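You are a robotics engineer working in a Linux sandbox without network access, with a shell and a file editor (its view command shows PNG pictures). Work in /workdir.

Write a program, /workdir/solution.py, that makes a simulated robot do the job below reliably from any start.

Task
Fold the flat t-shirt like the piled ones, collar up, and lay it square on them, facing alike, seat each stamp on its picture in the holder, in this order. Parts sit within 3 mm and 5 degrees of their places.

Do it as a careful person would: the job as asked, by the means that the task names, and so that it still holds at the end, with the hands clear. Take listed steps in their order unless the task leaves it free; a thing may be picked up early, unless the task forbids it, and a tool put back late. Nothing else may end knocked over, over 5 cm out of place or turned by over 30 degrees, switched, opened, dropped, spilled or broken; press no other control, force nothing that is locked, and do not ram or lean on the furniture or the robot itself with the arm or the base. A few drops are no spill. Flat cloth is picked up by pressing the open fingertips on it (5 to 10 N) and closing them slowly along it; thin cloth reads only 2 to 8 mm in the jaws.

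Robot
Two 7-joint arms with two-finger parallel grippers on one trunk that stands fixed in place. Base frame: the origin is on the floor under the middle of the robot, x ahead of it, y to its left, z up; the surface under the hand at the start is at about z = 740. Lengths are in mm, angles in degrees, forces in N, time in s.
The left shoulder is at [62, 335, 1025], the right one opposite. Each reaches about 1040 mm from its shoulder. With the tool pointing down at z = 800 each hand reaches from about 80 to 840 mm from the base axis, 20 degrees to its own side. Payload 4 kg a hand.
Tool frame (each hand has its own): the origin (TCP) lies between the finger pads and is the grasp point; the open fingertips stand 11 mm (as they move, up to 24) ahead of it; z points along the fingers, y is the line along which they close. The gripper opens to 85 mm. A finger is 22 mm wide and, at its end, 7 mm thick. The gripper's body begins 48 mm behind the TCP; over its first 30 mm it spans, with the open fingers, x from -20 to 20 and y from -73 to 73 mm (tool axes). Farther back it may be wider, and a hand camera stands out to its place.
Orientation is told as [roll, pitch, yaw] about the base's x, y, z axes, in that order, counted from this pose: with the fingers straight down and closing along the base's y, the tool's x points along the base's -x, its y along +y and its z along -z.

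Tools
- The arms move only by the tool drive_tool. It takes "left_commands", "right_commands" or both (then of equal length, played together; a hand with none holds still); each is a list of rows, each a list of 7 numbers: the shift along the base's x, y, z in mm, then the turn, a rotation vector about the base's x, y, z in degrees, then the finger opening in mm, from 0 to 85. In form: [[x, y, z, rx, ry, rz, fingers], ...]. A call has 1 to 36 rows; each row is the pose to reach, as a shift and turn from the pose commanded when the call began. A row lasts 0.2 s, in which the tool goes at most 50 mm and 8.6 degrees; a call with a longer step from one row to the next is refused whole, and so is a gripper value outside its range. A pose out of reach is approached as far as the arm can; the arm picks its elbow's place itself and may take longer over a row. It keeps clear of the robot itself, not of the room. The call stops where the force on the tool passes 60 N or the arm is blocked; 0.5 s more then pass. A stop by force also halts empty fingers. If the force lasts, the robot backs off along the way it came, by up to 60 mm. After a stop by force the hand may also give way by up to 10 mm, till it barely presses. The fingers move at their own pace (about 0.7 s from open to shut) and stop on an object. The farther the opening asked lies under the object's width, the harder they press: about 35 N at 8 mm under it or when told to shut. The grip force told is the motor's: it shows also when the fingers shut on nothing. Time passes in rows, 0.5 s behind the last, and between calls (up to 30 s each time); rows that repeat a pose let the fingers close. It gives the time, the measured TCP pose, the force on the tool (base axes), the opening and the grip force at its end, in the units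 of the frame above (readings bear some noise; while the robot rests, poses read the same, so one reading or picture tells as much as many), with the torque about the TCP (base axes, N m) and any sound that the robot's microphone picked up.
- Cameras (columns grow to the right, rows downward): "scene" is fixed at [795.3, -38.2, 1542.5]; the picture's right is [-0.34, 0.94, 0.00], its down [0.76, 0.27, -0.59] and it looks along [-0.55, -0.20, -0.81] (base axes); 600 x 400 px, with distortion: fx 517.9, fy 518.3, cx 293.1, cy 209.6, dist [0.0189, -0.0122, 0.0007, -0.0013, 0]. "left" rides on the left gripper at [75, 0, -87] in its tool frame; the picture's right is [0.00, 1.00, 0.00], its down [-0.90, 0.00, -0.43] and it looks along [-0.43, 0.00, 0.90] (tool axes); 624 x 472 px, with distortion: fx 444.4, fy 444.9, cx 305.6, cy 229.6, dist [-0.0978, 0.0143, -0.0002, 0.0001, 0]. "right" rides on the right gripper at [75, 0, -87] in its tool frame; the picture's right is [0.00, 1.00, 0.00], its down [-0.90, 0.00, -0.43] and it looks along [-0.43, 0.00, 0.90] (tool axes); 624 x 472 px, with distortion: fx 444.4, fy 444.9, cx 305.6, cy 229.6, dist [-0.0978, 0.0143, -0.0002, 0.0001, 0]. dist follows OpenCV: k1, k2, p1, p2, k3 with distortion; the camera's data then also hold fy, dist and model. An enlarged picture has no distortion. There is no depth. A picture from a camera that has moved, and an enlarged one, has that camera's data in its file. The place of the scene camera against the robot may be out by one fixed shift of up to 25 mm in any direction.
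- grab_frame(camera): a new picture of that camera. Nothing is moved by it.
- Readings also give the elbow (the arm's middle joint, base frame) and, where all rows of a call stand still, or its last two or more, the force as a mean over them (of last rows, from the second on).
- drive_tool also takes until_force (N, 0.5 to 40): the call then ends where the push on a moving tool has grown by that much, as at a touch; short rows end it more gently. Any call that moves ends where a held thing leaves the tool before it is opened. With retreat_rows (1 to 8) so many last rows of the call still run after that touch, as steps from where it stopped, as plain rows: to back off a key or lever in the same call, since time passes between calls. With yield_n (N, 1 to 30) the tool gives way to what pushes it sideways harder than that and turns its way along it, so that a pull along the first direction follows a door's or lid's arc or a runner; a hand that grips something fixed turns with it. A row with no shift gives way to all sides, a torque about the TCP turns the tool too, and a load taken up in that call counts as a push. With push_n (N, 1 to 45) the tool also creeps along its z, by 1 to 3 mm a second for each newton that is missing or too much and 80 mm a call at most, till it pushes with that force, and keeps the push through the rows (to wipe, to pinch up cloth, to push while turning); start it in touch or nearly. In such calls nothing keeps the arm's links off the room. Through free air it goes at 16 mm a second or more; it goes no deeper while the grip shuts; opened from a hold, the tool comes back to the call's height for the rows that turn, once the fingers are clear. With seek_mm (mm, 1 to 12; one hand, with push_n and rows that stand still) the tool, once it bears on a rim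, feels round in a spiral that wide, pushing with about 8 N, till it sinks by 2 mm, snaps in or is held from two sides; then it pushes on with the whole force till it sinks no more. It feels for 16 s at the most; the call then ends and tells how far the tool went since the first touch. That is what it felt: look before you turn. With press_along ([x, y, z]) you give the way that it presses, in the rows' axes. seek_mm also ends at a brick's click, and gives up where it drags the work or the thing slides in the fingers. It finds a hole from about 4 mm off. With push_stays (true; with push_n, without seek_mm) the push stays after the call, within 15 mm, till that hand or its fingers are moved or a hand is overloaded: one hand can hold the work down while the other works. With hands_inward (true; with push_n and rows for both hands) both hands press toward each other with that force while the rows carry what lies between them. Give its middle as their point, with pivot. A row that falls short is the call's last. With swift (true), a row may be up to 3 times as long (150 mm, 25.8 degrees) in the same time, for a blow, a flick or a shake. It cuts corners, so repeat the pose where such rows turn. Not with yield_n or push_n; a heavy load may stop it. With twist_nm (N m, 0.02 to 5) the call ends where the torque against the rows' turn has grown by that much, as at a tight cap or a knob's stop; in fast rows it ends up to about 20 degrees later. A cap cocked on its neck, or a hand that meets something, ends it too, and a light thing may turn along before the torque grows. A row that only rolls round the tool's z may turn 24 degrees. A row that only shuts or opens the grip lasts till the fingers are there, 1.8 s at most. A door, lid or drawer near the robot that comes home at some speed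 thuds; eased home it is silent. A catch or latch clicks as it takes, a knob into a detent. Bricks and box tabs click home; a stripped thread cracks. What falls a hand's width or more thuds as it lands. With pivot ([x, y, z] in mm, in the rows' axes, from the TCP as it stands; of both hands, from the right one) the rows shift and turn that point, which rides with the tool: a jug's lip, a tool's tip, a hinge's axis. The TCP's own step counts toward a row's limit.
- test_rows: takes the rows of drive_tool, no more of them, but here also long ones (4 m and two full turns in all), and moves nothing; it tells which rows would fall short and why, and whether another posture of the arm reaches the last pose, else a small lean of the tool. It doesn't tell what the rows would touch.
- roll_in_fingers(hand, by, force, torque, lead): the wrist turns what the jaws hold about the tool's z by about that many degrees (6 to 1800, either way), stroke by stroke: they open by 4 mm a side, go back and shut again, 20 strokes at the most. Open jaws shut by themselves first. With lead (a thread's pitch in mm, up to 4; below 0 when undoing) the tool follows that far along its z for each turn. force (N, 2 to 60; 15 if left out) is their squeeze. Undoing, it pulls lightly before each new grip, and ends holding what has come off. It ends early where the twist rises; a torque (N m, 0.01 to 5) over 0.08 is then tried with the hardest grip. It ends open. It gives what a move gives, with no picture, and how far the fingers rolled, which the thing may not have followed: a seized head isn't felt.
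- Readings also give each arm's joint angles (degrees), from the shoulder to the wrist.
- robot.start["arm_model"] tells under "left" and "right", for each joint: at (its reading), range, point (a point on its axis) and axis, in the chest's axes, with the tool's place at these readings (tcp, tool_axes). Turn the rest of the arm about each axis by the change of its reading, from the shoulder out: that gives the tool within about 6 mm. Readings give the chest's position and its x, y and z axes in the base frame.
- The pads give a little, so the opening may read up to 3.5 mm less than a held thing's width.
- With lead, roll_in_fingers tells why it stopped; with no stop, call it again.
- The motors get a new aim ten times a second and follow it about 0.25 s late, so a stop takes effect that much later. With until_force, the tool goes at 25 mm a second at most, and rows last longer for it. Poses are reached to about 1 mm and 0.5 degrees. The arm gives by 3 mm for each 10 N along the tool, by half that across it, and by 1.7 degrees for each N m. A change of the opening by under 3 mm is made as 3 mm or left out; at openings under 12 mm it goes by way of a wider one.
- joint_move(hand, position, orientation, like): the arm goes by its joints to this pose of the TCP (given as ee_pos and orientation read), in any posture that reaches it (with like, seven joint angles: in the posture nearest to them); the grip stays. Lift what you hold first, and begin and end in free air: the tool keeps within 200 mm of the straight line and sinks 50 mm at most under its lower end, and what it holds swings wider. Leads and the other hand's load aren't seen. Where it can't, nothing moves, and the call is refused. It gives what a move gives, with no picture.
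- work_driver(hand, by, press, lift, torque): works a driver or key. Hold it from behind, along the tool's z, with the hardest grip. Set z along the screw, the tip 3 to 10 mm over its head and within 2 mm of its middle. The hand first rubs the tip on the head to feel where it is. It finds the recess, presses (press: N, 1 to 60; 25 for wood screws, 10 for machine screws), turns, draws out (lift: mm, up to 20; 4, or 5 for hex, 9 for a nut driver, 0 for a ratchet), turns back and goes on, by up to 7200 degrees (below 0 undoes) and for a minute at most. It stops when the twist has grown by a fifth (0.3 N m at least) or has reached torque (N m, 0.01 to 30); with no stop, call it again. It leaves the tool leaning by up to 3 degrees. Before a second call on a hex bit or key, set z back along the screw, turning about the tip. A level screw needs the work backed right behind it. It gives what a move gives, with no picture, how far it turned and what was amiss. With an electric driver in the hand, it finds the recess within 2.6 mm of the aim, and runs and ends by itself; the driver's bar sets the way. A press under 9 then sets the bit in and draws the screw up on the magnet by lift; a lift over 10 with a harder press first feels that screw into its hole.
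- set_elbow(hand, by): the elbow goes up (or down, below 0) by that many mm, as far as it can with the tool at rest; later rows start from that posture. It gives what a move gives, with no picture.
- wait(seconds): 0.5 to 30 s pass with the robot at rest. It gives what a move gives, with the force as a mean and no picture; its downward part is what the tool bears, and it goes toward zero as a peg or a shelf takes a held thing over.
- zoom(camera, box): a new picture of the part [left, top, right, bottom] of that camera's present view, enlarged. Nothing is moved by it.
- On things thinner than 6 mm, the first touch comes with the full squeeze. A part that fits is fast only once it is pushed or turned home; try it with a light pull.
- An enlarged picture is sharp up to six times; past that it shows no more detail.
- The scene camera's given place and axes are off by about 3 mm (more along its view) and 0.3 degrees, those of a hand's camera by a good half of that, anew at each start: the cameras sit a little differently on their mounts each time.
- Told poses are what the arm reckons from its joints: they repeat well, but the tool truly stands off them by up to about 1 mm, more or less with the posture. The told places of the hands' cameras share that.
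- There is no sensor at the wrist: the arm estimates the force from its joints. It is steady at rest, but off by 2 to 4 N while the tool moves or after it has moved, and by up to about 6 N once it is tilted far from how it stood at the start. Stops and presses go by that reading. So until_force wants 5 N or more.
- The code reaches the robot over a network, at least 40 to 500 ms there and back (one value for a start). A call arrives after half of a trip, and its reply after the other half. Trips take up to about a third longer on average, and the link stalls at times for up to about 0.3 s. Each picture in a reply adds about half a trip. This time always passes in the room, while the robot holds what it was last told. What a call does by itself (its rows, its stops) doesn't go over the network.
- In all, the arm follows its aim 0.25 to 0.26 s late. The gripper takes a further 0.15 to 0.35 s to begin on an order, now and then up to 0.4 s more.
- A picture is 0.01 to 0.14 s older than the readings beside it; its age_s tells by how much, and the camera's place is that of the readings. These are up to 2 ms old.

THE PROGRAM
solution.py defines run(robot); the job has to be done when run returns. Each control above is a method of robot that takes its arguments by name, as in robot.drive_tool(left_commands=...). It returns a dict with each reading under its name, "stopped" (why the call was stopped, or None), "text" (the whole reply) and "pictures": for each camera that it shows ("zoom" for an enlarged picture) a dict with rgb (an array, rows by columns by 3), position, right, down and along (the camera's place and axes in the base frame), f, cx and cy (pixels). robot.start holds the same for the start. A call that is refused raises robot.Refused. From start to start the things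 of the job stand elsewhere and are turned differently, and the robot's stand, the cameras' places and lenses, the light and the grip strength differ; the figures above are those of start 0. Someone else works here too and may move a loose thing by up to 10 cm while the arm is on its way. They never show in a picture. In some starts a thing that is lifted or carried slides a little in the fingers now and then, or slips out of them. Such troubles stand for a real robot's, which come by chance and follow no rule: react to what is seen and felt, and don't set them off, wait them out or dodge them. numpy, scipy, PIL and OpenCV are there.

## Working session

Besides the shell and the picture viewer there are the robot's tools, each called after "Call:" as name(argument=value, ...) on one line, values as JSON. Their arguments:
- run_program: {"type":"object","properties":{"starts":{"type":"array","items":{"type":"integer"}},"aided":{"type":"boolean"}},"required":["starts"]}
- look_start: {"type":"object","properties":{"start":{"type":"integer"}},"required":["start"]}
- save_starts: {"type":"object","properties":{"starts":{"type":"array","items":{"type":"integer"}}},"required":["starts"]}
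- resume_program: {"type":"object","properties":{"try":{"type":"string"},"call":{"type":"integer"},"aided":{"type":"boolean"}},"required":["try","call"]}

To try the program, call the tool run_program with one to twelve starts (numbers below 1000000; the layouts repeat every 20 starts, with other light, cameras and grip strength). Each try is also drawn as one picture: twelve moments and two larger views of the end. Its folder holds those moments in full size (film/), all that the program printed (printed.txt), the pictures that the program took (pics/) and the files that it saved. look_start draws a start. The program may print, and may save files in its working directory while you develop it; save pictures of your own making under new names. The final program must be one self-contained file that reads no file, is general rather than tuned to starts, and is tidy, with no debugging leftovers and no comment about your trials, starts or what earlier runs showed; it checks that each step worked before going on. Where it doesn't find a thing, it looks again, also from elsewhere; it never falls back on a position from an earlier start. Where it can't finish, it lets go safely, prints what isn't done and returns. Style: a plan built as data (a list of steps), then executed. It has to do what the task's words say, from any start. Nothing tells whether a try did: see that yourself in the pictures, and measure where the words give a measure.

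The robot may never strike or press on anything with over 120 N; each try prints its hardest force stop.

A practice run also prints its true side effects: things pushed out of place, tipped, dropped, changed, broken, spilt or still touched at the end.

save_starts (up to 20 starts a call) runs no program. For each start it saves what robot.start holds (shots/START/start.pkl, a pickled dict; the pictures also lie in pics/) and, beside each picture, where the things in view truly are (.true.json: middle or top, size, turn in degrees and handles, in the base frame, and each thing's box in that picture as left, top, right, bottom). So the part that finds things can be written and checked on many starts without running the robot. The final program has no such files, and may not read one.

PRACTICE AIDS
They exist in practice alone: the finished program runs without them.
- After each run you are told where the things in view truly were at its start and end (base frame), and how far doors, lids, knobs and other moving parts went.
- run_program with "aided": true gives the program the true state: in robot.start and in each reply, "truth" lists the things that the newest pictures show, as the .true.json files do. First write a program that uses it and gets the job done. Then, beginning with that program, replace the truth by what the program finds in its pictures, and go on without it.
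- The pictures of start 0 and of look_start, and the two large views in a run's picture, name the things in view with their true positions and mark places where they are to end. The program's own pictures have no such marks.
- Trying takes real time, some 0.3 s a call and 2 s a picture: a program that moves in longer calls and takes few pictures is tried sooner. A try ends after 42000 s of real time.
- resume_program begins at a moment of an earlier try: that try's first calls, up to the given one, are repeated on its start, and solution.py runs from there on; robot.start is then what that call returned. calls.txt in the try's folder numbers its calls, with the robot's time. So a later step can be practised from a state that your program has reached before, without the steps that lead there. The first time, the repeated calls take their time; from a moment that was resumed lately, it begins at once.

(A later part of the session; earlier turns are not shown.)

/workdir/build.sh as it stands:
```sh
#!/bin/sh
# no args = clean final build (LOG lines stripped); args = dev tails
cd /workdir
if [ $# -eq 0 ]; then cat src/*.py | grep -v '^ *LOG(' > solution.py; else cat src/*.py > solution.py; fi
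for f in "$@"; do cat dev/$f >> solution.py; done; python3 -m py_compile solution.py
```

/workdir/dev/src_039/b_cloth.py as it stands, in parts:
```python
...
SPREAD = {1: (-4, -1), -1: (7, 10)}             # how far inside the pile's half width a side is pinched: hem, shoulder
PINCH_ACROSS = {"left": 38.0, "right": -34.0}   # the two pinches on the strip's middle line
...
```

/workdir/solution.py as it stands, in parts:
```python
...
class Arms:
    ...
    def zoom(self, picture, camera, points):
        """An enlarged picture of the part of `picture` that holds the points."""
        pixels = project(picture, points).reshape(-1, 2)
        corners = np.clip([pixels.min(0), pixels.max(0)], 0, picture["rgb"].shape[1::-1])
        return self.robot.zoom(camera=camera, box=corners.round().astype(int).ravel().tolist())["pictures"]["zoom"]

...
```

View /workdir/dev/c.jpg

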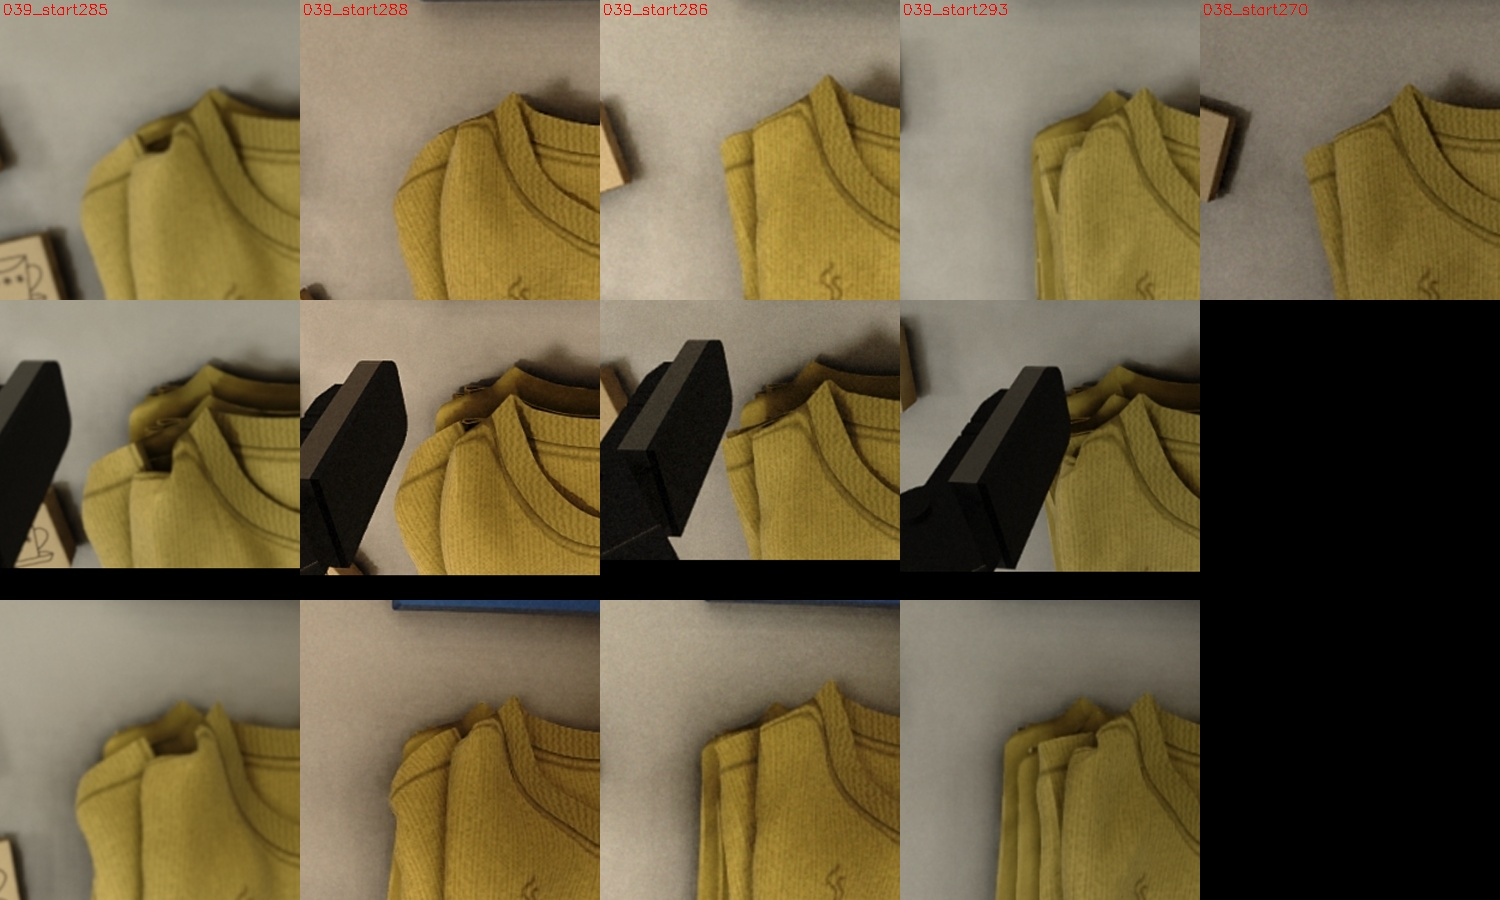

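```bash
cd /workdir; cp -r src dev/src_039; cat dev/t11.py; echo ----; cat dev/dbg.py; echo ----; cat dev/hf.py; head -c 1500 runs/038_start257/dbg.txt
```

```text
import os as _os
def _variant(job):
    s=int(_os.getcwd().split('start')[-1])
    n=VARIANTS.get(s,DEFAULT); LOG('variant',s,n)
    for k,v in KINDS.get(n,{}).items():
        if isinstance(v,dict): globals()[k].update(v)
        else: globals()[k]=v
def _truth(job,frame,cam):
    r=job.arms.robot.grab_frame(camera=cam)
    for t in r.get('truth',[]):
        if 'stamped' in t['name']: LOG('TRUTH top',t['top_z'],'corners',*[(*frame.local(c).round().astype(int).tolist(),int(c[2]-740)) for c in t['own_corners']+[t['neck']]])
def _strip(job):
    s=job.shirt; a=np.arange(30,380)
    LOG('STRIP collar %.0f'%s.collar,*['%.0f/%.0f'%(np.median(s.edge(1,np.arange(u-15,u+15)))-s.collar,np.median(s.edge(-1,np.arange(u-15,u+15)))-s.collar) for u in (40,220,370)])
def _eval(job):
    _truth(job,job.F,'scene')
    zoom_at(job.arms,np.array([*job.pile.middle,790.]),190)
def _before(job):
    job.F=job.pile.frame
def _hook(arms,name,rows,o):
    if name=='fold_onto_pile' and arms.asked['left']==0 and arms.tips('left')[2]>960:
        zoom_at(arms,(arms.tips('left')+arms.tips('right'))/2+[0,0,-60],260)
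HOOK[0]=_hook
PLAN=[("v",_variant,())]+PLAN[:3]+[("s",_strip,())]+PLAN[3:4]+[("b",_before,())]+PLAN[4:5]+[("e",_eval,())]
_print=print
def print(*a,**k):
    if not(a and a[0]=='done:'): _print(*a,**k)
----

# ---- development only
import time as _time, sys as _sys
_T0=_time.time(); _drive=Arms.drive; _N=[0]; HOOK=[None]; _LOG=open('dbg.txt','w')
def _logged(self,rows,**o):
    r=_drive(self,rows,**o); L=self.readings; f=lambda v:' '.join('%.0f'%x for x in v)
    fr=_sys._getframe(1)
    while fr.f_code.co_name in ('move','go','set_fingers'): fr=fr.f_back
    print('  #%s t%.0f w%.0f'%(fr.f_code.co_name[:8],L['time_s'],_time.time()-_T0),' | '.join('%s %s F %s op %.1f E %s j7 %.0f'%(h[0],f(self.tips(h)),f(L[h+'_force']),L[h+'_opening'],f(L[h+'_elbow']),L[h+'_joint angles'][6]) for h in rows),(r or '')[:160],flush=True,file=_LOG)
    if HOOK[0]: HOOK[0](self,fr.f_code.co_name,rows,o)
    return r
Arms.drive=_logged
def zoom_at(arms,P,half):
    pic=arms.robot.start['pictures'].get('scene') or arms.picture('scene')
    arms.robot.start['pictures']['scene']=pic
    x,y=project(pic,P); r=half*pic['f']/((np.array(P)-pic['position'])@pic['along'])
    x=np.clip(x,r,600-r); y=np.clip(y,r*.75,400-r*.75)
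    if x>-1e3: arms.robot.zoom(camera='scene',box=[int(max(0,x-r)),int(max(0,y-r*.75)),int(min(600,x+r)),int(min(400,y+r*.75))])
def hook_cloth(arms,name,rows,o):
    if name in ('tuck_side','fold_onto_pile') and arms.asked['left']==0:
        P=(arms.tips('left')+arms.tips('right'))/2; P[2]=(P[2]+740)/2
        zoom_at(arms,P,300)
def LOG(*a,quiet=False):
    if not quiet: print(*a,flush=True,file=_LOG)
np.set_printoptions(suppress=True,precision=1,linewidth=200)
Outline.__str__=lambda self:"%.0f x %.0f mm at %.0f, %.0f, turned %.1f degrees"%(self.length,np.ptp(self.rim[:,1]),*self.frame.spot(self.length/2,0.0),self.frame.angle)
----
"""hand spacing and sideways forces during the middle pinch and carry"""
import sys,glob,re
for d in sorted(glob.glob(f'runs/{sys.argv[1]}_*'),key=lambda d:int(d.split('start')[1])):
    L=open(d+'/dbg.txt').read().split('\n'); v=[l for l in L if l.startswith('variant')][0].split()[-1]
    i=max([k for k,l in enumerate(L) if '#pinch_mi' in l] or [len(L)]); out=[]
    for l in L[i+1:]:
        m=re.search(r'#(pinch|fold_ont) .* l (\S+) (\S+) (\S+) F (\S+) (\S+) (\S+) op (\S+) .* r (\S+) (\S+) (\S+) F (\S+) (\S+) (\S+) op (\S+)',l)
        if m:
            g=[float(x) for x in m.groups()[1:]]
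            out.append('%.0f:%+.0f/%+.0f'%(((g[0]-g[7])**2+(g[1]-g[8])**2)**.5,g[4],g[11]))
            if m.group(1)=='fold_ont' and g[6]<15: op=(g[6],g[13])
    print(d[-3:],v,' '.join(out),op if len(out)>4 else '')
variant 257 U
  #take_pos t2 w1 l 480 200 1057 F 0 1 -2 op 85.2 E 201 345 1421 j7 154 | r 449 -260 1036 F -0 -2 -2 op 85.2 E 140 -240 1428 j7 -175 
  #find_clo t23 w13 r 445 -310 1048 F -0 1 -1 op 85.2 E 81 -319 1445 j7 -1 
pile: 221 x 183 mm at 466, -352, turned -1.3 degrees
  #look_at_ t26 w15 r 508 -329 1048 F -2 -0 -2 op 85.2 E 145 -269 1432 j7 7 
  #find_clo t27 w16 l 499 99 1178 F -0 1 -1 op 85.2 E 117 300 1441 j7 -40 
shirt: 445 x 514 mm at 531, 112, turned 0.2 degrees
  #pinch t33 w20 l 704 203 779 F -0 1 -2 op 42.4 E 365 268 1308 j7 -27 | r 327 202 775 F -1 -1 -2 op 42.4 E 143 3 1269 j7 -46 
as seen left 0.014
as seen right 0.007
  #pinch t36 w26 l 704 202 749 F 0 0 0 op 42.4 E 378 265 1292 j7 -28 | r 327 203 745 F -1 -1 -1 op 42.4 E 148 13 1253 j7 -46 
  #pinch t44 w143 l 709 201 746 F -1 1 7 op 4.4 E 381 263 1289 j7 -28 | r 329 204 742 F 0 0 7 op 4.4 E 151 13 1251 j7 -46 
  #swing_un t48 w198 l 709 28 917 F -1 1 -1 op 4.4 E 330 186 1314 j7 -36 | r 327 25 915 F 0 1 -1 op 4.4 E 113 -148 1401 j7 -38 
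  #swing_un t51 w240 l 712 173 779 F -2 0 -1 op 4.4 E 367 247 1300 j7 -29 | r 329 172 775 F 0 -2 -1 op 4.4 E 146 -11 1285 j7 -44 
  #swing_un t52 w264 l 710 204 754 F -2 0 -0 op 4.4 E 378 263 1292 j7 -27 | r 328 204 751 F 0 -1 1 op 4.4 E 151 10 1255 j7 -46 
  #swing_un t54 w289 l 711 204 754 F -1 0 -1 op 19.6 E 379 264 1292 j7 -27 | r 329 204 750 F -0 -1 -1 op 20.4 E 151 10 1255 j7 -46 
  #swing_un t56 w310 l 711 208 784 F -1 2 -2 op 19.6 E 366 276 1308 j7 -25 | r 329 209
```

```bash
cd /workdir && grep -h "TRUTH\|STRIP" runs/038_*/dbg.txt; cat > dev/v.py <<'EOF'
KINDS=dict(V=dict(SPREAD={1:(-1,-9),-1:(4,6)},PINCH_ACROSS=dict(left=34.,right=-38.)))
VARIANTS={}; DEFAULT='V'
EOF
./build.sh dbg.py v.py t11.py
```

```text
STRIP collar 4 74/-82 76/-84 82/-80
TRUTH top 824.0 corners (215, 21, 47) (206, -18, 56) (165, 48, 56) (143, -44, 51) (219, -11, 50)
STRIP collar 4 79/-87 78/-86 81/-77
TRUTH top 823.0 corners (199, 37, 45) (221, -36, 48) (123, 40, 65) (118, -61, 52) (207, -7, 48)
STRIP collar 4 83/-89 79/-87 82/-80
TRUTH top 827.0 corners (203, 46, 45) (208, -20, 51) (139, 46, 55) (148, -44, 51) (216, 2, 45)
STRIP collar -1 79/-77 77/-76 75/-79
TRUTH top 823.0 corners (212, 61, 41) (205, -37, 50) (139, 54, 56) (141, -31, 53) (218, -10, 44)
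STRIP collar 2 78/-82 82/-85 83/-83
TRUTH top 817.0 corners (209, 24, 47) (200, -25, 52) (169, 47, 62) (146, -9, 50) (213, -21, 44)
STRIP collar 3 76/-84 77/-83 83/-81
TRUTH top 820.0 corners (210, 9, 45) (209, -42, 47) (164, 45, 65) (140, -47, 51) (217, -2, 44)
STRIP collar -12 97/-72 92/-69 91/-67
TRUTH top 817.0 corners (202, 26, 52) (200, -35, 49) (130, 31, 54) (145, -51, 51) (220, -17, 43)
STRIP collar 2 76/-79 78/-82 77/-82
TRUTH top 821.0 corners (219, 18, 50) (210, -33, 57) (153, 49, 57) (149, -40, 52) (221, 5, 53)
STRIP collar 4 74/-82 73/-81 74/-80
TRUTH top 822.0 corners (214, 46, 46) (201, -7, 56) (140, 52, 54) (140, -30, 50) (217, -5, 51)
STRIP collar -2 87/-84 85/-83 89/-86
TRUTH top 817.0 corners (213, 27, 48) (207, -31, 50) (164, 29, 61) (148, -17, 53) (213, -19, 52)
STRIP collar -4 92/-82 87/-79 87/-74
TRUTH top 818.0 corners (212, 44, 47) (206, -30, 49) (138, 43, 56) (158, -14, 48) (219, -12, 44)
STRIP collar 9 76/-94 73/-91 78/-83
TRUTH top 819.0 corners (211, 14, 51) (216, -40, 52) (135, 47, 57) (142, -60, 53) (219, 0, 45)
```

```bash
cd /workdir && cat > dev/v.py <<'EOF'
KINDS=dict(V=dict(SPREAD={1:(-1,-9),-1:(4,6)},PINCH_ACROSS=dict(left=36.,right=-36.)))
VARIANTS={}; DEFAULT='V'
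EOF
./build.sh dbg.py v.py t11.py
```

```text
(no output)
```

Call:
run_program(starts=[285,286,288,293,291,289,256,257,270,262,203,277], aided=true)

```text
start 285: the program ran to its end; ended at 141 s after 60 calls; force stops 0; side effects: none; picture: runs/040_start285/film.png
truly, at the start (base frame, mm): stamped yellow t-shirt middle [481.0, 70.0, 742.0], its own corners (two of the hem, then the upper outer ends) [[250.0, 237.0, 742.0], [250.0, -96.0, 742.0], [596.0, -182.0, 743.0], [596.0, 322.0, 743.0]], the middle of its top edge [684.0, 70.0, 742.0], 100% lying open; wooden coffee stamp middle [275.0, -162.0, 749.0], turned -122.0 degrees; wooden cup stamp middle [366.0, -188.0, 749.0], turned -78.0 degrees; wooden steam stamp middle [437.0, -157.0, 749.0], turned -69.0 degrees; folded yellow t-shirt middle [346.0, -345.0, 771.0], turned -92.0 degrees; folded yellow t-shirt middle [356.0, -344.0, 750.0], turned -95.0 degrees; blue stamp holder middle [560.0, -350.0, 747.0], turned -90.0 degrees; brown ink cube middle [670.0, -400.0, 749.0], turned -90.0 degrees
truly, at the end (base frame, mm): stamped yellow t-shirt middle [341.0, -343.0, 797.0], its own corners (two of the hem, then the upper outer ends) [[448.0, -318.0, 788.0], [445.0, -382.0, 788.0], [370.0, -285.0, 798.0], [376.0, -361.0, 791.0]], the middle of its top edge [451.0, -348.0, 784.0], 26% lying open; wooden coffee stamp middle [275.0, -162.0, 749.0], turned -122.0 degrees; wooden cup stamp middle [366.0, -188.0, 749.0], turned -78.0 degrees; wooden steam stamp middle [437.0, -157.0, 749.0], turned -69.0 degrees; folded yellow t-shirt middle [346.0, -345.0, 771.0], turned -92.0 degrees; folded yellow t-shirt middle [356.0, -344.0, 750.0], turned -95.0 degrees; blue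 stamp holder middle [560.0, -350.0, 747.0], turned -90.0 degrees; brown ink cube middle [670.0, -400.0, 749.0], turned -90.0 degrees
laid shirt: edges within 8 mm and size within 15 mm of the pile's, collar 2 mm off its middle

start 286: the program ran to its end; ended at 150 s after 60 calls; force stops 0; side effects: none; picture: runs/040_start286/film.png
truly, at the start (base frame, mm): stamped yellow t-shirt middle [591.0, 140.0, 742.0], its own corners (two of the hem, then the upper outer ends) [[370.0, 320.0, 742.0], [350.0, -13.0, 742.0], [691.0, -119.0, 743.0], [720.0, 385.0, 743.0]], the middle of its top edge [794.0, 128.0, 742.0], 100% lying open; wooden coffee stamp middle [366.0, -186.0, 749.0], turned -71.0 degrees; wooden cup stamp middle [435.0, -152.0, 749.0], turned -93.0 degrees; wooden steam stamp middle [546.0, -167.0, 749.0], turned -73.0 degrees; folded yellow t-shirt middle [458.0, -348.0, 771.0], turned -89.0 degrees; folded yellow t-shirt middle [468.0, -344.0, 750.0], turned -92.0 degrees; blue stamp holder middle [660.0, -350.0, 747.0], turned -90.0 degrees; brown ink cube middle [770.0, -400.0, 749.0], turned -90.0 degrees
truly, at the end (base frame, mm): stamped yellow t-shirt middle [457.0, -343.0, 796.0], its own corners (two of the hem, then the upper outer ends) [[560.0, -329.0, 792.0], [556.0, -380.0, 789.0], [494.0, -290.0, 799.0], [494.0, -381.0, 790.0]], the middle of its top edge [568.0, -338.0, 790.0], 26% lying open; wooden coffee stamp middle [366.0, -186.0, 749.0], turned -71.0 degrees; wooden cup stamp middle [435.0, -152.0, 749.0], turned -93.0 degrees; wooden steam stamp middle [546.0, -167.0, 749.0], turned -73.0 degrees; folded yellow t-shirt middle [458.0, -348.0, 771.0], turned -89.0 degrees; folded yellow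 t-shirt middle [468.0, -344.0, 750.0], turned -92.0 degrees; blue stamp holder middle [660.0, -350.0, 747.0], turned -90.0 degrees; brown ink cube middle [770.0, -400.0, 749.0], turned -90.0 degrees
laid shirt: edges within 6 mm and size within 2 mm of the pile's, collar 4 mm off its middle

start 288: the program ran to its end; ended at 134 s after 60 calls; force stops 0; side effects: none; picture: runs/040_start288/film.png
truly, at the start (base frame, mm): stamped yellow t-shirt middle [481.0, 70.0, 742.0], its own corners (two of the hem, then the upper outer ends) [[250.0, 237.0, 742.0], [250.0, -96.0, 742.0], [596.0, -182.0, 743.0], [596.0, 322.0, 743.0]], the middle of its top edge [684.0, 70.0, 742.0], 100% lying open; wooden coffee stamp middle [246.0, -189.0, 749.0], turned -91.0 degrees; wooden cup stamp middle [349.0, -174.0, 749.0], turned -61.0 degrees; wooden steam stamp middle [450.0, -151.0, 749.0], turned -95.0 degrees; blue stamp holder middle [560.0, -350.0, 747.0], turned -90.0 degrees; folded yellow t-shirt middle [358.0, -347.0, 771.0], turned -94.0 degrees; folded yellow t-shirt middle [368.0, -348.0, 750.0], turned -97.0 degrees; brown ink cube middle [670.0, -400.0, 749.0], turned -90.0 degrees
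truly, at the end (base frame, mm): stamped yellow t-shirt middle [356.0, -344.0, 795.0], its own corners (two of the hem, then the upper outer ends) [[463.0, -294.0, 797.0], [460.0, -397.0, 793.0], [420.0, -320.0, 806.0], [406.0, -358.0, 788.0]], the middle of its top edge [463.0, -364.0, 789.0], 28% lying open; wooden coffee stamp middle [246.0, -189.0, 749.0], turned -91.0 degrees; wooden cup stamp middle [349.0, -174.0, 749.0], turned -61.0 degrees; wooden steam stamp middle [450.0, -151.0, 749.0], turned -95.0 degrees; folded yellow t-shirt middle [358.0, -347.0, 771.0], turned -94.0 degrees; folded yellow t-shirt middle [368.0, -348.0, 750.0], turned -97.0 degrees; blue stamp holder middle [560.0, -350.0, 747.0], turned -90.0 degrees; brown ink cube middle [670.0, -400.0, 749.0], turned -90.0 degrees
laid shirt: edges within 17 mm and size within 27 mm of the pile's, collar 8 mm off its middle
not done: the shirt is not quite square on the pile

start 293: the program ran to its end; ended at 137 s after 58 calls; force stops 0; side effects: none; picture: runs/040_start293/film.png
truly, at the start (base frame, mm): stamped yellow t-shirt middle [518.0, 138.0, 742.0], its own corners (two of the hem, then the upper outer ends) [[275.0, 287.0, 742.0], [299.0, -45.0, 742.0], [650.0, -106.0, 743.0], [615.0, 397.0, 743.0]], the middle of its top edge [720.0, 152.0, 742.0], 100% lying open; wooden coffee stamp middle [268.0, -141.0, 749.0], turned -85.0 degrees; wooden cup stamp middle [347.0, -145.0, 749.0], turned -64.0 degrees; wooden steam stamp middle [473.0, -170.0, 749.0], turned -89.0 degrees; blue stamp holder middle [560.0, -350.0, 747.0], turned -90.0 degrees; folded yellow t-shirt middle [352.0, -358.0, 771.0], turned -91.0 degrees; folded yellow t-shirt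 middle [362.0, -356.0, 750.0], turned -94.0 degrees; brown ink cube middle [670.0, -400.0, 749.0], turned -90.0 degrees
truly, at the end (base frame, mm): stamped yellow t-shirt middle [346.0, -356.0, 796.0], its own corners (two of the hem, then the upper outer ends) [[451.0, -328.0, 788.0], [448.0, -385.0, 793.0], [380.0, -309.0, 795.0], [380.0, -404.0, 796.0]], the middle of its top edge [456.0, -356.0, 787.0], 25% lying open; wooden coffee stamp middle [268.0, -141.0, 749.0], turned -85.0 degrees; wooden cup stamp middle [347.0, -145.0, 749.0], turned -64.0 degrees; wooden steam stamp middle [473.0, -170.0, 749.0], turned -89.0 degrees; folded yellow t-shirt middle [352.0, -358.0, 771.0], turned -91.0 degrees; folded yellow t-shirt middle [362.0, -356.0, 750.0], turned -94.0 degrees; blue stamp holder middle [560.0, -350.0, 747.0], turned -90.0 degrees; brown ink cube middle [670.0, -400.0, 749.0], turned -90.0 degrees
laid shirt: edges within 5 mm and size within 6 mm of the pile's, collar 1 mm off its middle

start 291: the program ran to its end; ended at 137 s after 62 calls; force stops 0; side effects: none; picture: runs/040_start291/film.png
truly, at the start (base frame, mm): stamped yellow t-shirt middle [481.0, 20.0, 742.0], its own corners (two of the hem, then the upper outer ends) [[250.0, 187.0, 742.0], [250.0, -146.0, 742.0], [596.0, -232.0, 743.0], [596.0, 272.0, 743.0]], the middle of its top edge [684.0, 20.0, 742.0], 100% lying open; wooden coffee stamp middle [288.0, -182.0, 749.0], turned -113.0 degrees; wooden cup stamp middle [368.0, -222.0, 749.0], turned -92.0 degrees; wooden steam stamp middle [451.0, -185.0, 749.0], turned -74.0 degrees; folded yellow t-shirt middle [355.0, -395.0, 771.0], turned -93.0 degrees; folded yellow t-shirt middle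 [365.0, -395.0, 750.0], turned -96.0 degrees; blue stamp holder middle [560.0, -400.0, 747.0], turned -90.0 degrees; brown ink cube middle [670.0, -450.0, 749.0], turned -90.0 degrees
truly, at the end (base frame, mm): stamped yellow t-shirt middle [350.0, -393.0, 794.0], its own corners (two of the hem, then the upper outer ends) [[455.0, -368.0, 793.0], [451.0, -426.0, 791.0], [401.0, -359.0, 797.0], [381.0, -402.0, 787.0]], the middle of its top edge [462.0, -397.0, 789.0], 27% lying open; wooden coffee stamp middle [288.0, -182.0, 749.0], turned -113.0 degrees; wooden cup stamp middle [368.0, -222.0, 749.0], turned -92.0 degrees; wooden steam stamp middle [451.0, -185.0, 749.0], turned -74.0 degrees; folded yellow t-shirt middle [355.0, -395.0, 771.0], turned -93.0 degrees; folded yellow t-shirt middle [365.0, -395.0, 750.0], turned -96.0 degrees; blue stamp holder middle [560.0, -400.0, 747.0], turned -90.0 degrees; brown ink cube middle [670.0, -450.0, 749.0], turned -90.0 degrees
laid shirt: edges within 8 mm and size within 13 mm of the pile's, collar 2 mm off its middle

start 289: the program ran to its end; ended at 137 s after 60 calls; force stops 0; side effects: none; picture: runs/040_start289/film.png
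truly, at the start (base frame, mm): stamped yellow t-shirt middle [481.0, 70.0, 742.0], its own corners (two of the hem, then the upper outer ends) [[250.0, 237.0, 742.0], [250.0, -96.0, 742.0], [596.0, -182.0, 743.0], [596.0, 322.0, 743.0]], the middle of its top edge [684.0, 70.0, 742.0], 100% lying open; wooden coffee stamp middle [274.0, -144.0, 749.0], turned -102.0 degrees; wooden cup stamp middle [348.0, -166.0, 749.0], turned -93.0 degrees; wooden steam stamp middle [461.0, -179.0, 749.0], turned -79.0 degrees; folded yellow t-shirt middle [347.0, -354.0, 771.0], turned -87.0 degrees; folded yellow t-shirt middle [359.0, -348.0, 750.0], turned -89.0 degrees; blue stamp holder middle [560.0, -350.0, 747.0], turned -90.0 degrees; brown ink cube middle [670.0, -400.0, 749.0], turned -90.0 degrees
truly, at the end (base frame, mm): stamped yellow t-shirt middle [344.0, -355.0, 796.0], its own corners (two of the hem, then the upper outer ends) [[443.0, -318.0, 791.0], [439.0, -370.0, 791.0], [385.0, -303.0, 797.0], [384.0, -387.0, 795.0]], the middle of its top edge [453.0, -351.0, 784.0], 26% lying open; wooden coffee stamp middle [274.0, -144.0, 749.0], turned -102.0 degrees; wooden cup stamp middle [348.0, -166.0, 749.0], turned -93.0 degrees; wooden steam stamp middle [461.0, -179.0, 749.0], turned -79.0 degrees; folded yellow t-shirt middle [347.0, -354.0, 771.0], turned -87.0 degrees; folded yellow t-shirt middle [359.0, -348.0, 750.0], turned -89.0 degrees; blue stamp holder middle [560.0, -350.0, 747.0], turned -90.0 degrees; brown ink cube middle [670.0, -400.0, 749.0], turned -90.0 degrees
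laid shirt: edges within 7 mm and size within 10 mm of the pile's, collar 1 mm off its middle

start 256: the program ran to its end; ended at 170 s after 60 calls; force stops 0; side effects: none; picture: runs/040_start256/film.png
truly, at the start (base frame, mm): stamped yellow t-shirt middle [518.0, 141.0, 742.0], its own corners (two of the hem, then the upper outer ends) [[290.0, 311.0, 742.0], [284.0, -21.0, 742.0], [628.0, -113.0, 743.0], [637.0, 391.0, 743.0]], the middle of its top edge [721.0, 137.0, 742.0], 100% lying open; wooden coffee stamp middle [311.0, -168.0, 749.0], turned -76.0 degrees; wooden cup stamp middle [397.0, -143.0, 749.0], turned -69.0 degrees; wooden steam stamp middle [515.0, -126.0, 749.0], turned -93.0 degrees; folded yellow t-shirt middle [396.0, -346.0, 771.0], turned -88.0 degrees; folded yellow t-shirt middle [406.0, -342.0, 750.0], turned -91.0 degrees; blue stamp holder middle [610.0, -350.0, 747.0], turned -90.0 degrees; brown ink cube middle [720.0, -400.0, 749.0], turned -90.0 degrees
truly, at the end (base frame, mm): stamped yellow t-shirt middle [398.0, -344.0, 793.0], its own corners (two of the hem, then the upper outer ends) [[498.0, -307.0, 788.0], [499.0, -366.0, 791.0], [459.0, -304.0, 795.0], [447.0, -374.0, 791.0]], the middle of its top edge [508.0, -348.0, 789.0], 28% lying open; wooden coffee stamp middle [311.0, -168.0, 749.0], turned -76.0 degrees; wooden cup stamp middle [397.0, -143.0, 749.0], turned -69.0 degrees; wooden steam stamp middle [515.0, -126.0, 749.0], turned -93.0 degrees; folded yellow t-shirt middle [396.0, -346.0, 771.0], turned -88.0 degrees; folded yellow t-shirt middle [406.0, -342.0, 750.0], turned -91.0 degrees; blue stamp holder middle [610.0, -350.0, 747.0], turned -90.0 degrees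; brown ink cube middle [720.0, -400.0, 749.0], turned -90.0 degrees
laid shirt: edges within 12 mm and size within 23 mm of the pile's, collar 4 mm off its middle

start 257: the program ran to its end; ended at 156 s after 58 calls; force stops 0; side effects: none; picture: runs/040_start257/film.png
truly, at the start (base frame, mm): stamped yellow t-shirt middle [539.0, 114.0, 742.0], its own corners (two of the hem, then the upper outer ends) [[306.0, 279.0, 742.0], [309.0, -54.0, 742.0], [656.0, -137.0, 743.0], [652.0, 367.0, 743.0]], the middle of its top edge [742.0, 115.0, 742.0], 100% lying open; wooden coffee stamp middle [343.0, -136.0, 749.0], turned -94.0 degrees; wooden cup stamp middle [422.0, -149.0, 749.0], turned -99.0 degrees; wooden steam stamp middle [521.0, -195.0, 749.0], turned -83.0 degrees; folded yellow t-shirt middle [465.0, -352.0, 771.0], turned -91.0 degrees; folded yellow t-shirt middle [475.0, -350.0, 750.0], turned -94.0 degrees; blue stamp holder middle [660.0, -350.0, 747.0], turned -90.0 degrees; brown ink cube middle [770.0, -400.0, 749.0], turned -90.0 degrees
truly, at the end (base frame, mm): stamped yellow t-shirt middle [462.0, -351.0, 796.0], its own corners (two of the hem, then the upper outer ends) [[565.0, -328.0, 792.0], [568.0, -397.0, 792.0], [518.0, -321.0, 796.0], [511.0, -377.0, 798.0]], the middle of its top edge [571.0, -366.0, 793.0], 26% lying open; wooden coffee stamp middle [343.0, -136.0, 749.0], turned -94.0 degrees; wooden cup stamp middle [422.0, -149.0, 749.0], turned -99.0 degrees; wooden steam stamp middle [521.0, -195.0, 749.0], turned -83.0 degrees; folded yellow t-shirt middle [465.0, -352.0, 771.0], turned -91.0 degrees; folded yellow t-shirt middle [475.0, -350.0, 750.0], turned -94.0 degrees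; blue stamp holder middle [660.0, -350.0, 747.0], turned -90.0 degrees; brown ink cube middle [770.0, -400.0, 749.0], turned -90.0 degrees
laid shirt: edges within 17 mm and size within 25 mm of the pile's, collar 7 mm off its middle

start 270: the program ran to its end; ended at 146 s after 60 calls; force stops 0; side effects: none; picture: runs/040_start270/film.png
truly, at the start (base frame, mm): stamped yellow t-shirt middle [581.0, 70.0, 742.0], its own corners (two of the hem, then the upper outer ends) [[350.0, 237.0, 742.0], [350.0, -96.0, 742.0], [696.0, -182.0, 743.0], [696.0, 322.0, 743.0]], the middle of its top edge [784.0, 70.0, 742.0], 100% lying open; wooden coffee stamp middle [348.0, -139.0, 749.0], turned -85.0 degrees; wooden cup stamp middle [425.0, -146.0, 749.0], turned -100.0 degrees; wooden steam stamp middle [543.0, -186.0, 749.0], turned -110.0 degrees; folded yellow t-shirt middle [447.0, -357.0, 771.0], turned -91.0 degrees; folded yellow t-shirt middle [457.0, -356.0, 750.0], turned -94.0 degrees; blue stamp holder middle [660.0, -350.0, 747.0], turned -90.0 degrees; brown ink cube middle [770.0, -400.0, 749.0], turned -90.0 degrees
truly, at the end (base frame, mm): stamped yellow t-shirt middle [449.0, -352.0, 796.0], its own corners (two of the hem, then the upper outer ends) [[545.0, -319.0, 788.0], [553.0, -390.0, 788.0], [500.0, -319.0, 796.0], [503.0, -379.0, 800.0]], the middle of its top edge [557.0, -361.0, 785.0], 26% lying open; wooden coffee stamp middle [348.0, -139.0, 749.0], turned -85.0 degrees; wooden cup stamp middle [425.0, -146.0, 749.0], turned -100.0 degrees; wooden steam stamp middle [543.0, -186.0, 749.0], turned -110.0 degrees; folded yellow t-shirt middle [447.0, -357.0, 771.0], turned -91.0 degrees; folded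 yellow t-shirt middle [457.0, -356.0, 750.0], turned -94.0 degrees; blue stamp holder middle [660.0, -350.0, 747.0], turned -90.0 degrees; brown ink cube middle [770.0, -400.0, 749.0], turned -90.0 degrees
laid shirt: edges within 9 mm and size within 7 mm of the pile's, collar 1 mm off its middle

start 262: the program ran to its end; ended at 136 s after 58 calls; force stops 0; side effects: none; picture: runs/040_start262/film.png
truly, at the start (base frame, mm): stamped yellow t-shirt middle [481.0, 70.0, 742.0], its own corners (two of the hem, then the upper outer ends) [[249.0, 237.0, 742.0], [250.0, -96.0, 742.0], [596.0, -182.0, 743.0], [596.0, 323.0, 743.0]], the middle of its top edge [684.0, 70.0, 742.0], 100% lying open; wooden coffee stamp middle [276.0, -163.0, 749.0], turned -91.0 degrees; wooden cup stamp middle [361.0, -182.0, 749.0], turned -90.0 degrees; wooden steam stamp middle [466.0, -166.0, 749.0], turned -100.0 degrees; blue stamp holder middle [560.0, -350.0, 747.0], turned -90.0 degrees; folded yellow t-shirt middle [359.0, -340.0, 771.0], turned -97.0 degrees; folded yellow t-shirt middle [369.0, -344.0, 750.0], turned -100.0 degrees; brown ink cube middle [670.0, -400.0, 749.0], turned -90.0 degrees
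truly, at the end (base frame, mm): stamped yellow t-shirt middle [362.0, -340.0, 794.0], its own corners (two of the hem, then the upper outer ends) [[478.0, -310.0, 793.0], [458.0, -372.0, 794.0], [425.0, -297.0, 798.0], [397.0, -380.0, 791.0]], the middle of its top edge [473.0, -352.0, 790.0], 26% lying open; wooden coffee stamp middle [276.0, -163.0, 749.0], turned -91.0 degrees; wooden cup stamp middle [361.0, -182.0, 749.0], turned -90.0 degrees; wooden steam stamp middle [466.0, -166.0, 749.0], turned -100.0 degrees; folded yellow t-shirt middle [359.0, -340.0, 771.0], turned -97.0 degrees; folded yellow t-shirt middle [369.0, -344.0, 750.0], turned -100.0 degrees; blue stamp holder middle [560.0, -350.0, 747.0], turned -90.0 degrees; brown ink cube middle [670.0, -400.0, 749.0], turned -90.0 degrees
laid shirt: edges within 14 mm and size within 15 mm of the pile's, collar 0 mm off its middle

start 203: the program ran to its end; ended at 136 s after 60 calls; force stops 0; side effects: none; picture: runs/040_start203/film.png
truly, at the start (base frame, mm): stamped yellow t-shirt middle [618.0, 115.0, 742.0], its own corners (two of the hem, then the upper outer ends) [[382.0, 276.0, 742.0], [391.0, -57.0, 742.0], [739.0, -134.0, 742.0], [726.0, 370.0, 743.0]], the middle of its top edge [821.0, 120.0, 742.0], 100% lying open; wooden coffee stamp middle [372.0, -184.0, 749.0], turned -123.0 degrees; wooden cup stamp middle [460.0, -173.0, 749.0], turned -107.0 degrees; wooden steam stamp middle [550.0, -175.0, 749.0], turned -62.0 degrees; folded yellow t-shirt middle [465.0, -355.0, 771.0], turned -89.0 degrees; folded yellow t-shirt middle [475.0, -351.0, 750.0], turned -91.0 degrees; blue stamp holder middle [660.0, -350.0, 747.0], turned -90.0 degrees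; brown ink cube middle [770.0, -400.0, 749.0], turned -90.0 degrees
truly, at the end (base frame, mm): stamped yellow t-shirt middle [458.0, -347.0, 796.0], its own corners (two of the hem, then the upper outer ends) [[557.0, -265.0, 786.0], [562.0, -369.0, 789.0], [504.0, -291.0, 799.0], [498.0, -383.0, 791.0]], the middle of its top edge [566.0, -333.0, 783.0], 25% lying open; wooden coffee stamp middle [372.0, -184.0, 749.0], turned -123.0 degrees; wooden cup stamp middle [460.0, -173.0, 749.0], turned -107.0 degrees; wooden steam stamp middle [550.0, -175.0, 749.0], turned -62.0 degrees; folded yellow t-shirt middle [465.0, -355.0, 771.0], turned -89.0 degrees; folded yellow t-shirt middle [475.0, -351.0, 750.0], turned -91.0 degrees; blue stamp holder middle [660.0, -350.0, 747.0], turned -90.0 degrees; brown ink cube middle [770.0, -400.0, 749.0], turned -90.0 degrees
laid shirt: edges within 24 mm and size within 17 mm of the pile's, collar 12 mm off its middle
not done: the shirt is not smooth, a pleat narrows its collar

start 277: the program ran to its end; ended at 148 s after 58 calls; force stops 0; side effects: none; picture: runs/040_start277/film.png
truly, at the start (base frame, mm): stamped yellow t-shirt middle [539.0, 114.0, 742.0], its own corners (two of the hem, then the upper outer ends) [[306.0, 279.0, 742.0], [309.0, -54.0, 742.0], [656.0, -137.0, 743.0], [652.0, 367.0, 743.0]], the middle of its top edge [742.0, 115.0, 742.0], 100% lying open; wooden coffee stamp middle [343.0, -136.0, 749.0], turned -94.0 degrees; wooden cup stamp middle [422.0, -149.0, 749.0], turned -99.0 degrees; wooden steam stamp middle [521.0, -195.0, 749.0], turned -83.0 degrees; folded yellow t-shirt middle [465.0, -352.0, 771.0], turned -91.0 degrees; folded yellow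 t-shirt middle [475.0, -350.0, 750.0], turned -94.0 degrees; blue stamp holder middle [660.0, -350.0, 747.0], turned -90.0 degrees; brown ink cube middle [770.0, -400.0, 749.0], turned -90.0 degrees
truly, at the end (base frame, mm): stamped yellow t-shirt middle [466.0, -351.0, 798.0], its own corners (two of the hem, then the upper outer ends) [[572.0, -323.0, 790.0], [570.0, -396.0, 787.0], [515.0, -299.0, 807.0], [507.0, -390.0, 789.0]], the middle of its top edge [563.0, -333.0, 784.0], 25% lying open; wooden coffee stamp middle [343.0, -136.0, 749.0], turned -94.0 degrees; wooden cup stamp middle [422.0, -149.0, 749.0], turned -99.0 degrees; wooden steam stamp middle [521.0, -195.0, 749.0], turned -83.0 degrees; folded yellow t-shirt middle [465.0, -352.0, 771.0], turned -91.0 degrees; folded yellow t-shirt middle [475.0, -350.0, 750.0], turned -94.0 degrees; blue stamp holder middle [660.0, -350.0, 747.0], turned -90.0 degrees; brown ink cube middle [770.0, -400.0, 749.0], turned -90.0 degrees
laid shirt: edges within 8 mm and size within 6 mm of the pile's, collar 5 mm off its middle
not done: the shirt is not smooth, a pleat narrows its collar
```

```bash
cd /workdir; python3 dev/ev3.py 040; grep -h "STRIP" runs/040_*/dbg.txt
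```

```text
203  V L1 89 | L  75 R  87 W 162 | flare  24   9 | max 201 min 158 len 239 | v 116  -85 u -8  6 | col -12 ang  6.6
256  V L1 95 | L  88 R  85 W 173 | flare  15  12 | max 207 min 170 len 233 | v 102 -104 u  3 10 | col  -4 ang -0.2
257  V L1 88 | L  88 R  86 W 174 | flare  27  13 | max 208 min 165 len 230 | v  99 -109 u  0  7 | col  -7 ang -3.1
262  V L1 91 | L  81 R  85 W 166 | flare  14  22 | max 199 min 167 len 233 | v  99 -100 u  5 14 | col   0 ang  0.7
270  V L1 84 | L  90 R  84 W 174 | flare   4   9 | max 189 min 169 len 233 | v  94  -95 u  1  9 | col   1 ang -1.2
277  V L1 86 | L  72 R  96 W 168 | flare   7   3 | max 178 min 164 len 233 | v  90  -88 u  0  8 | col   5 ang -0.0
285  V L1 90 | L  83 R  86 W 169 | flare   4  14 | max 183 min 166 len 245 | v  91  -92 u -8  8 | col   2 ang -0.4
286  V L1 87 | L  81 R  89 W 170 | flare   5   6 | max 183 min 166 len 227 | v  96  -88 u  3  6 | col   4 ang  0.5
288  V L1 93 | L  99 R  81 W 180 | flare  14  13 | max 210 min 172 len 230 | v 101 -109 u  0  4 | col  -8 ang -1.1
289  V L1 91 | L  90 R  77 W 167 | flare   6  17 | max 194 min 163 len 235 | v  94  -99 u -5  5 | col   1 ang -0.9
291  V L1 86 | L  95 R  83 W 178 | flare   3  17 | max 198 min 173 len 235 | v 101  -97 u -2  7 | col   2 ang  1.5
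293  V L1 89 | L  76 R  87 W 162 | flare  10   8 | max 184 min 161 len 233 | v  95  -89 u -2  5 | col  -1 ang  0.6
040 mean [ 89.1  84.8  85.6 170.4  10.9  11.7 194.5 166.1 233.8  98.1 -96.4  -1.    7.5  -1.4   0.2]
040 sd   [ 3.1  7.8  4.4  5.4  7.7  5.  10.4  4.3  4.4  6.5  7.9  4.   2.6  5.   2.2]
STRIP collar 6 73/-83 75/-87 82/-86
STRIP collar -1 83/-80 88/-85 93/-87
STRIP collar -1 90/-87 88/-86 86/-83
STRIP collar 2 80/-84 81/-85 83/-80
STRIP collar -3 89/-84 90/-84 92/-85
STRIP collar 12 70/-93 72/-96 78/-91
STRIP collar 2 87/-92 83/-86 86/-79
STRIP collar 4 80/-87 81/-89 82/-90
STRIP collar -9 94/-77 99/-81 99/-84
STRIP collar -7 90/-77 90/-77 91/-80
STRIP collar -6 95/-81 95/-83 94/-85
STRIP collar 6 78/-89 76/-87 83/-84
```

View /workdir/dev/m.jpg

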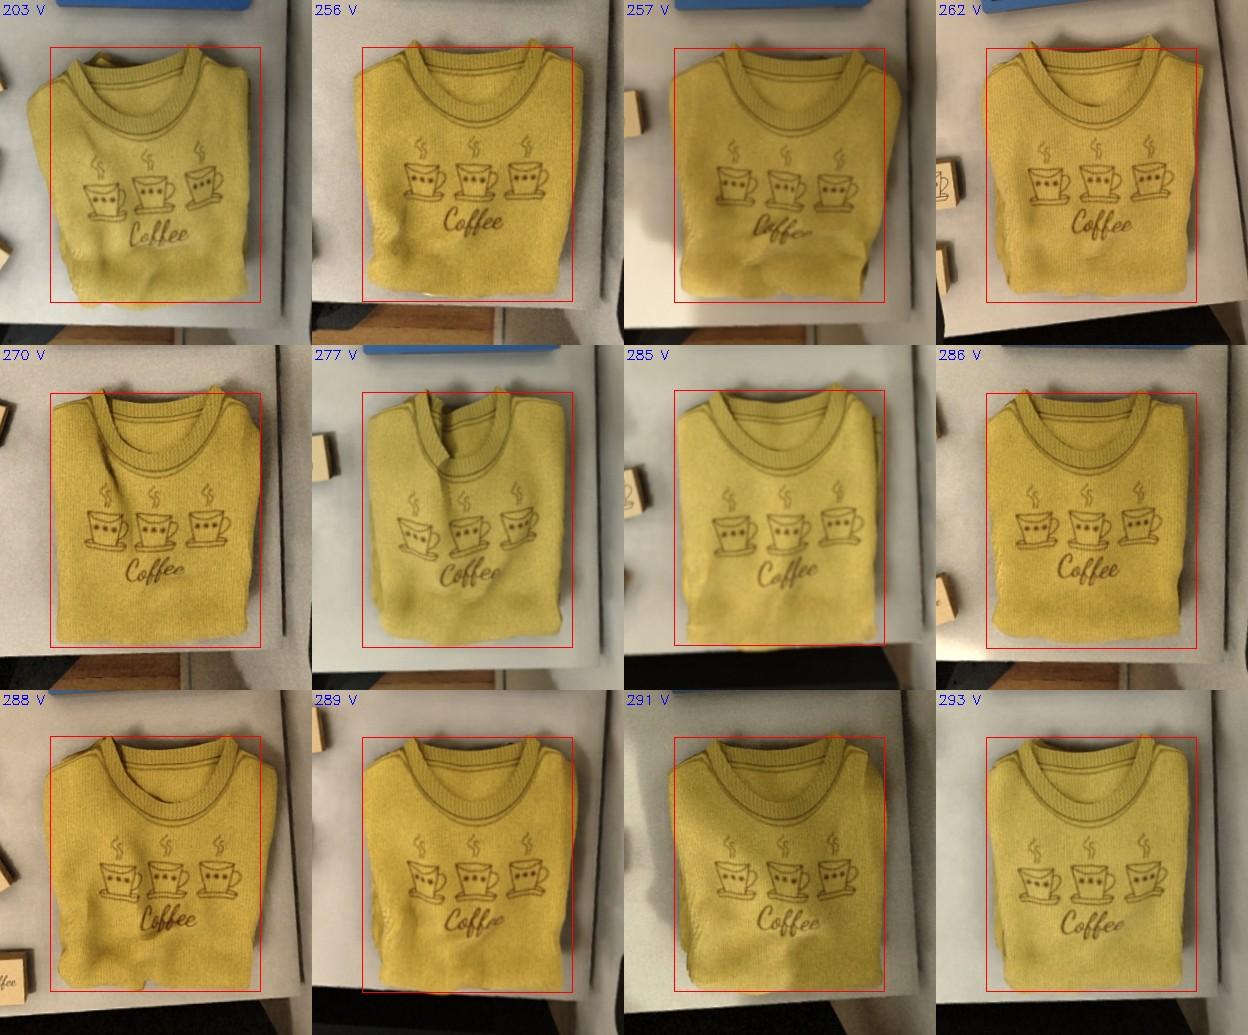

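```bash
cd /workdir; ./build.sh; cmp solution.py dev/clean_039.txt && echo "clean restored"; grep -h "TRUTH" runs/040_*/dbg.txt | cut -c1-16 | tr '\n' ' '; ls runs/038_start277/pics | tail -8; ls runs/039_start295/film; python3 - <<'EOF'
import glob,cv2,numpy as np
t=[]
for d in sorted(glob.glob('/workdir/runs/038_*'))[:6]:
    f=sorted(glob.glob(d+'/pics/*zoom.png'))[-1]; im=cv2.imread(f); t.append(cv2.resize(im,(500,375)))
cv2.imwrite('/workdir/dev/c.jpg',np.vstack([np.hstack(t[:3]),np.hstack(t[3:])]))
EOF
```

```text
clean restored
TRUTH top 829.0  TRUTH top 819.0  TRUTH top 824.0  TRUTH top 822.0  TRUTH top 816.0  TRUTH top 830.0  TRUTH top 819.0  TRUTH top 818.0  TRUTH top 821.0  TRUTH top 817.0  TRUTH top 819.0  TRUTH top 817.0  064_zoom.json
064_zoom.png
074_right.json
074_right.png
075_scene.json
075_scene.png
076_zoom.json
076_zoom.png
00_0s.png
01_29s.png
02_44s.png
03_60s.png
04_79s.png
05_96s.png
06_114s.png
07_137s.png
08_164s.png
09_195s.png
10_220s.png
11_248s.png
```

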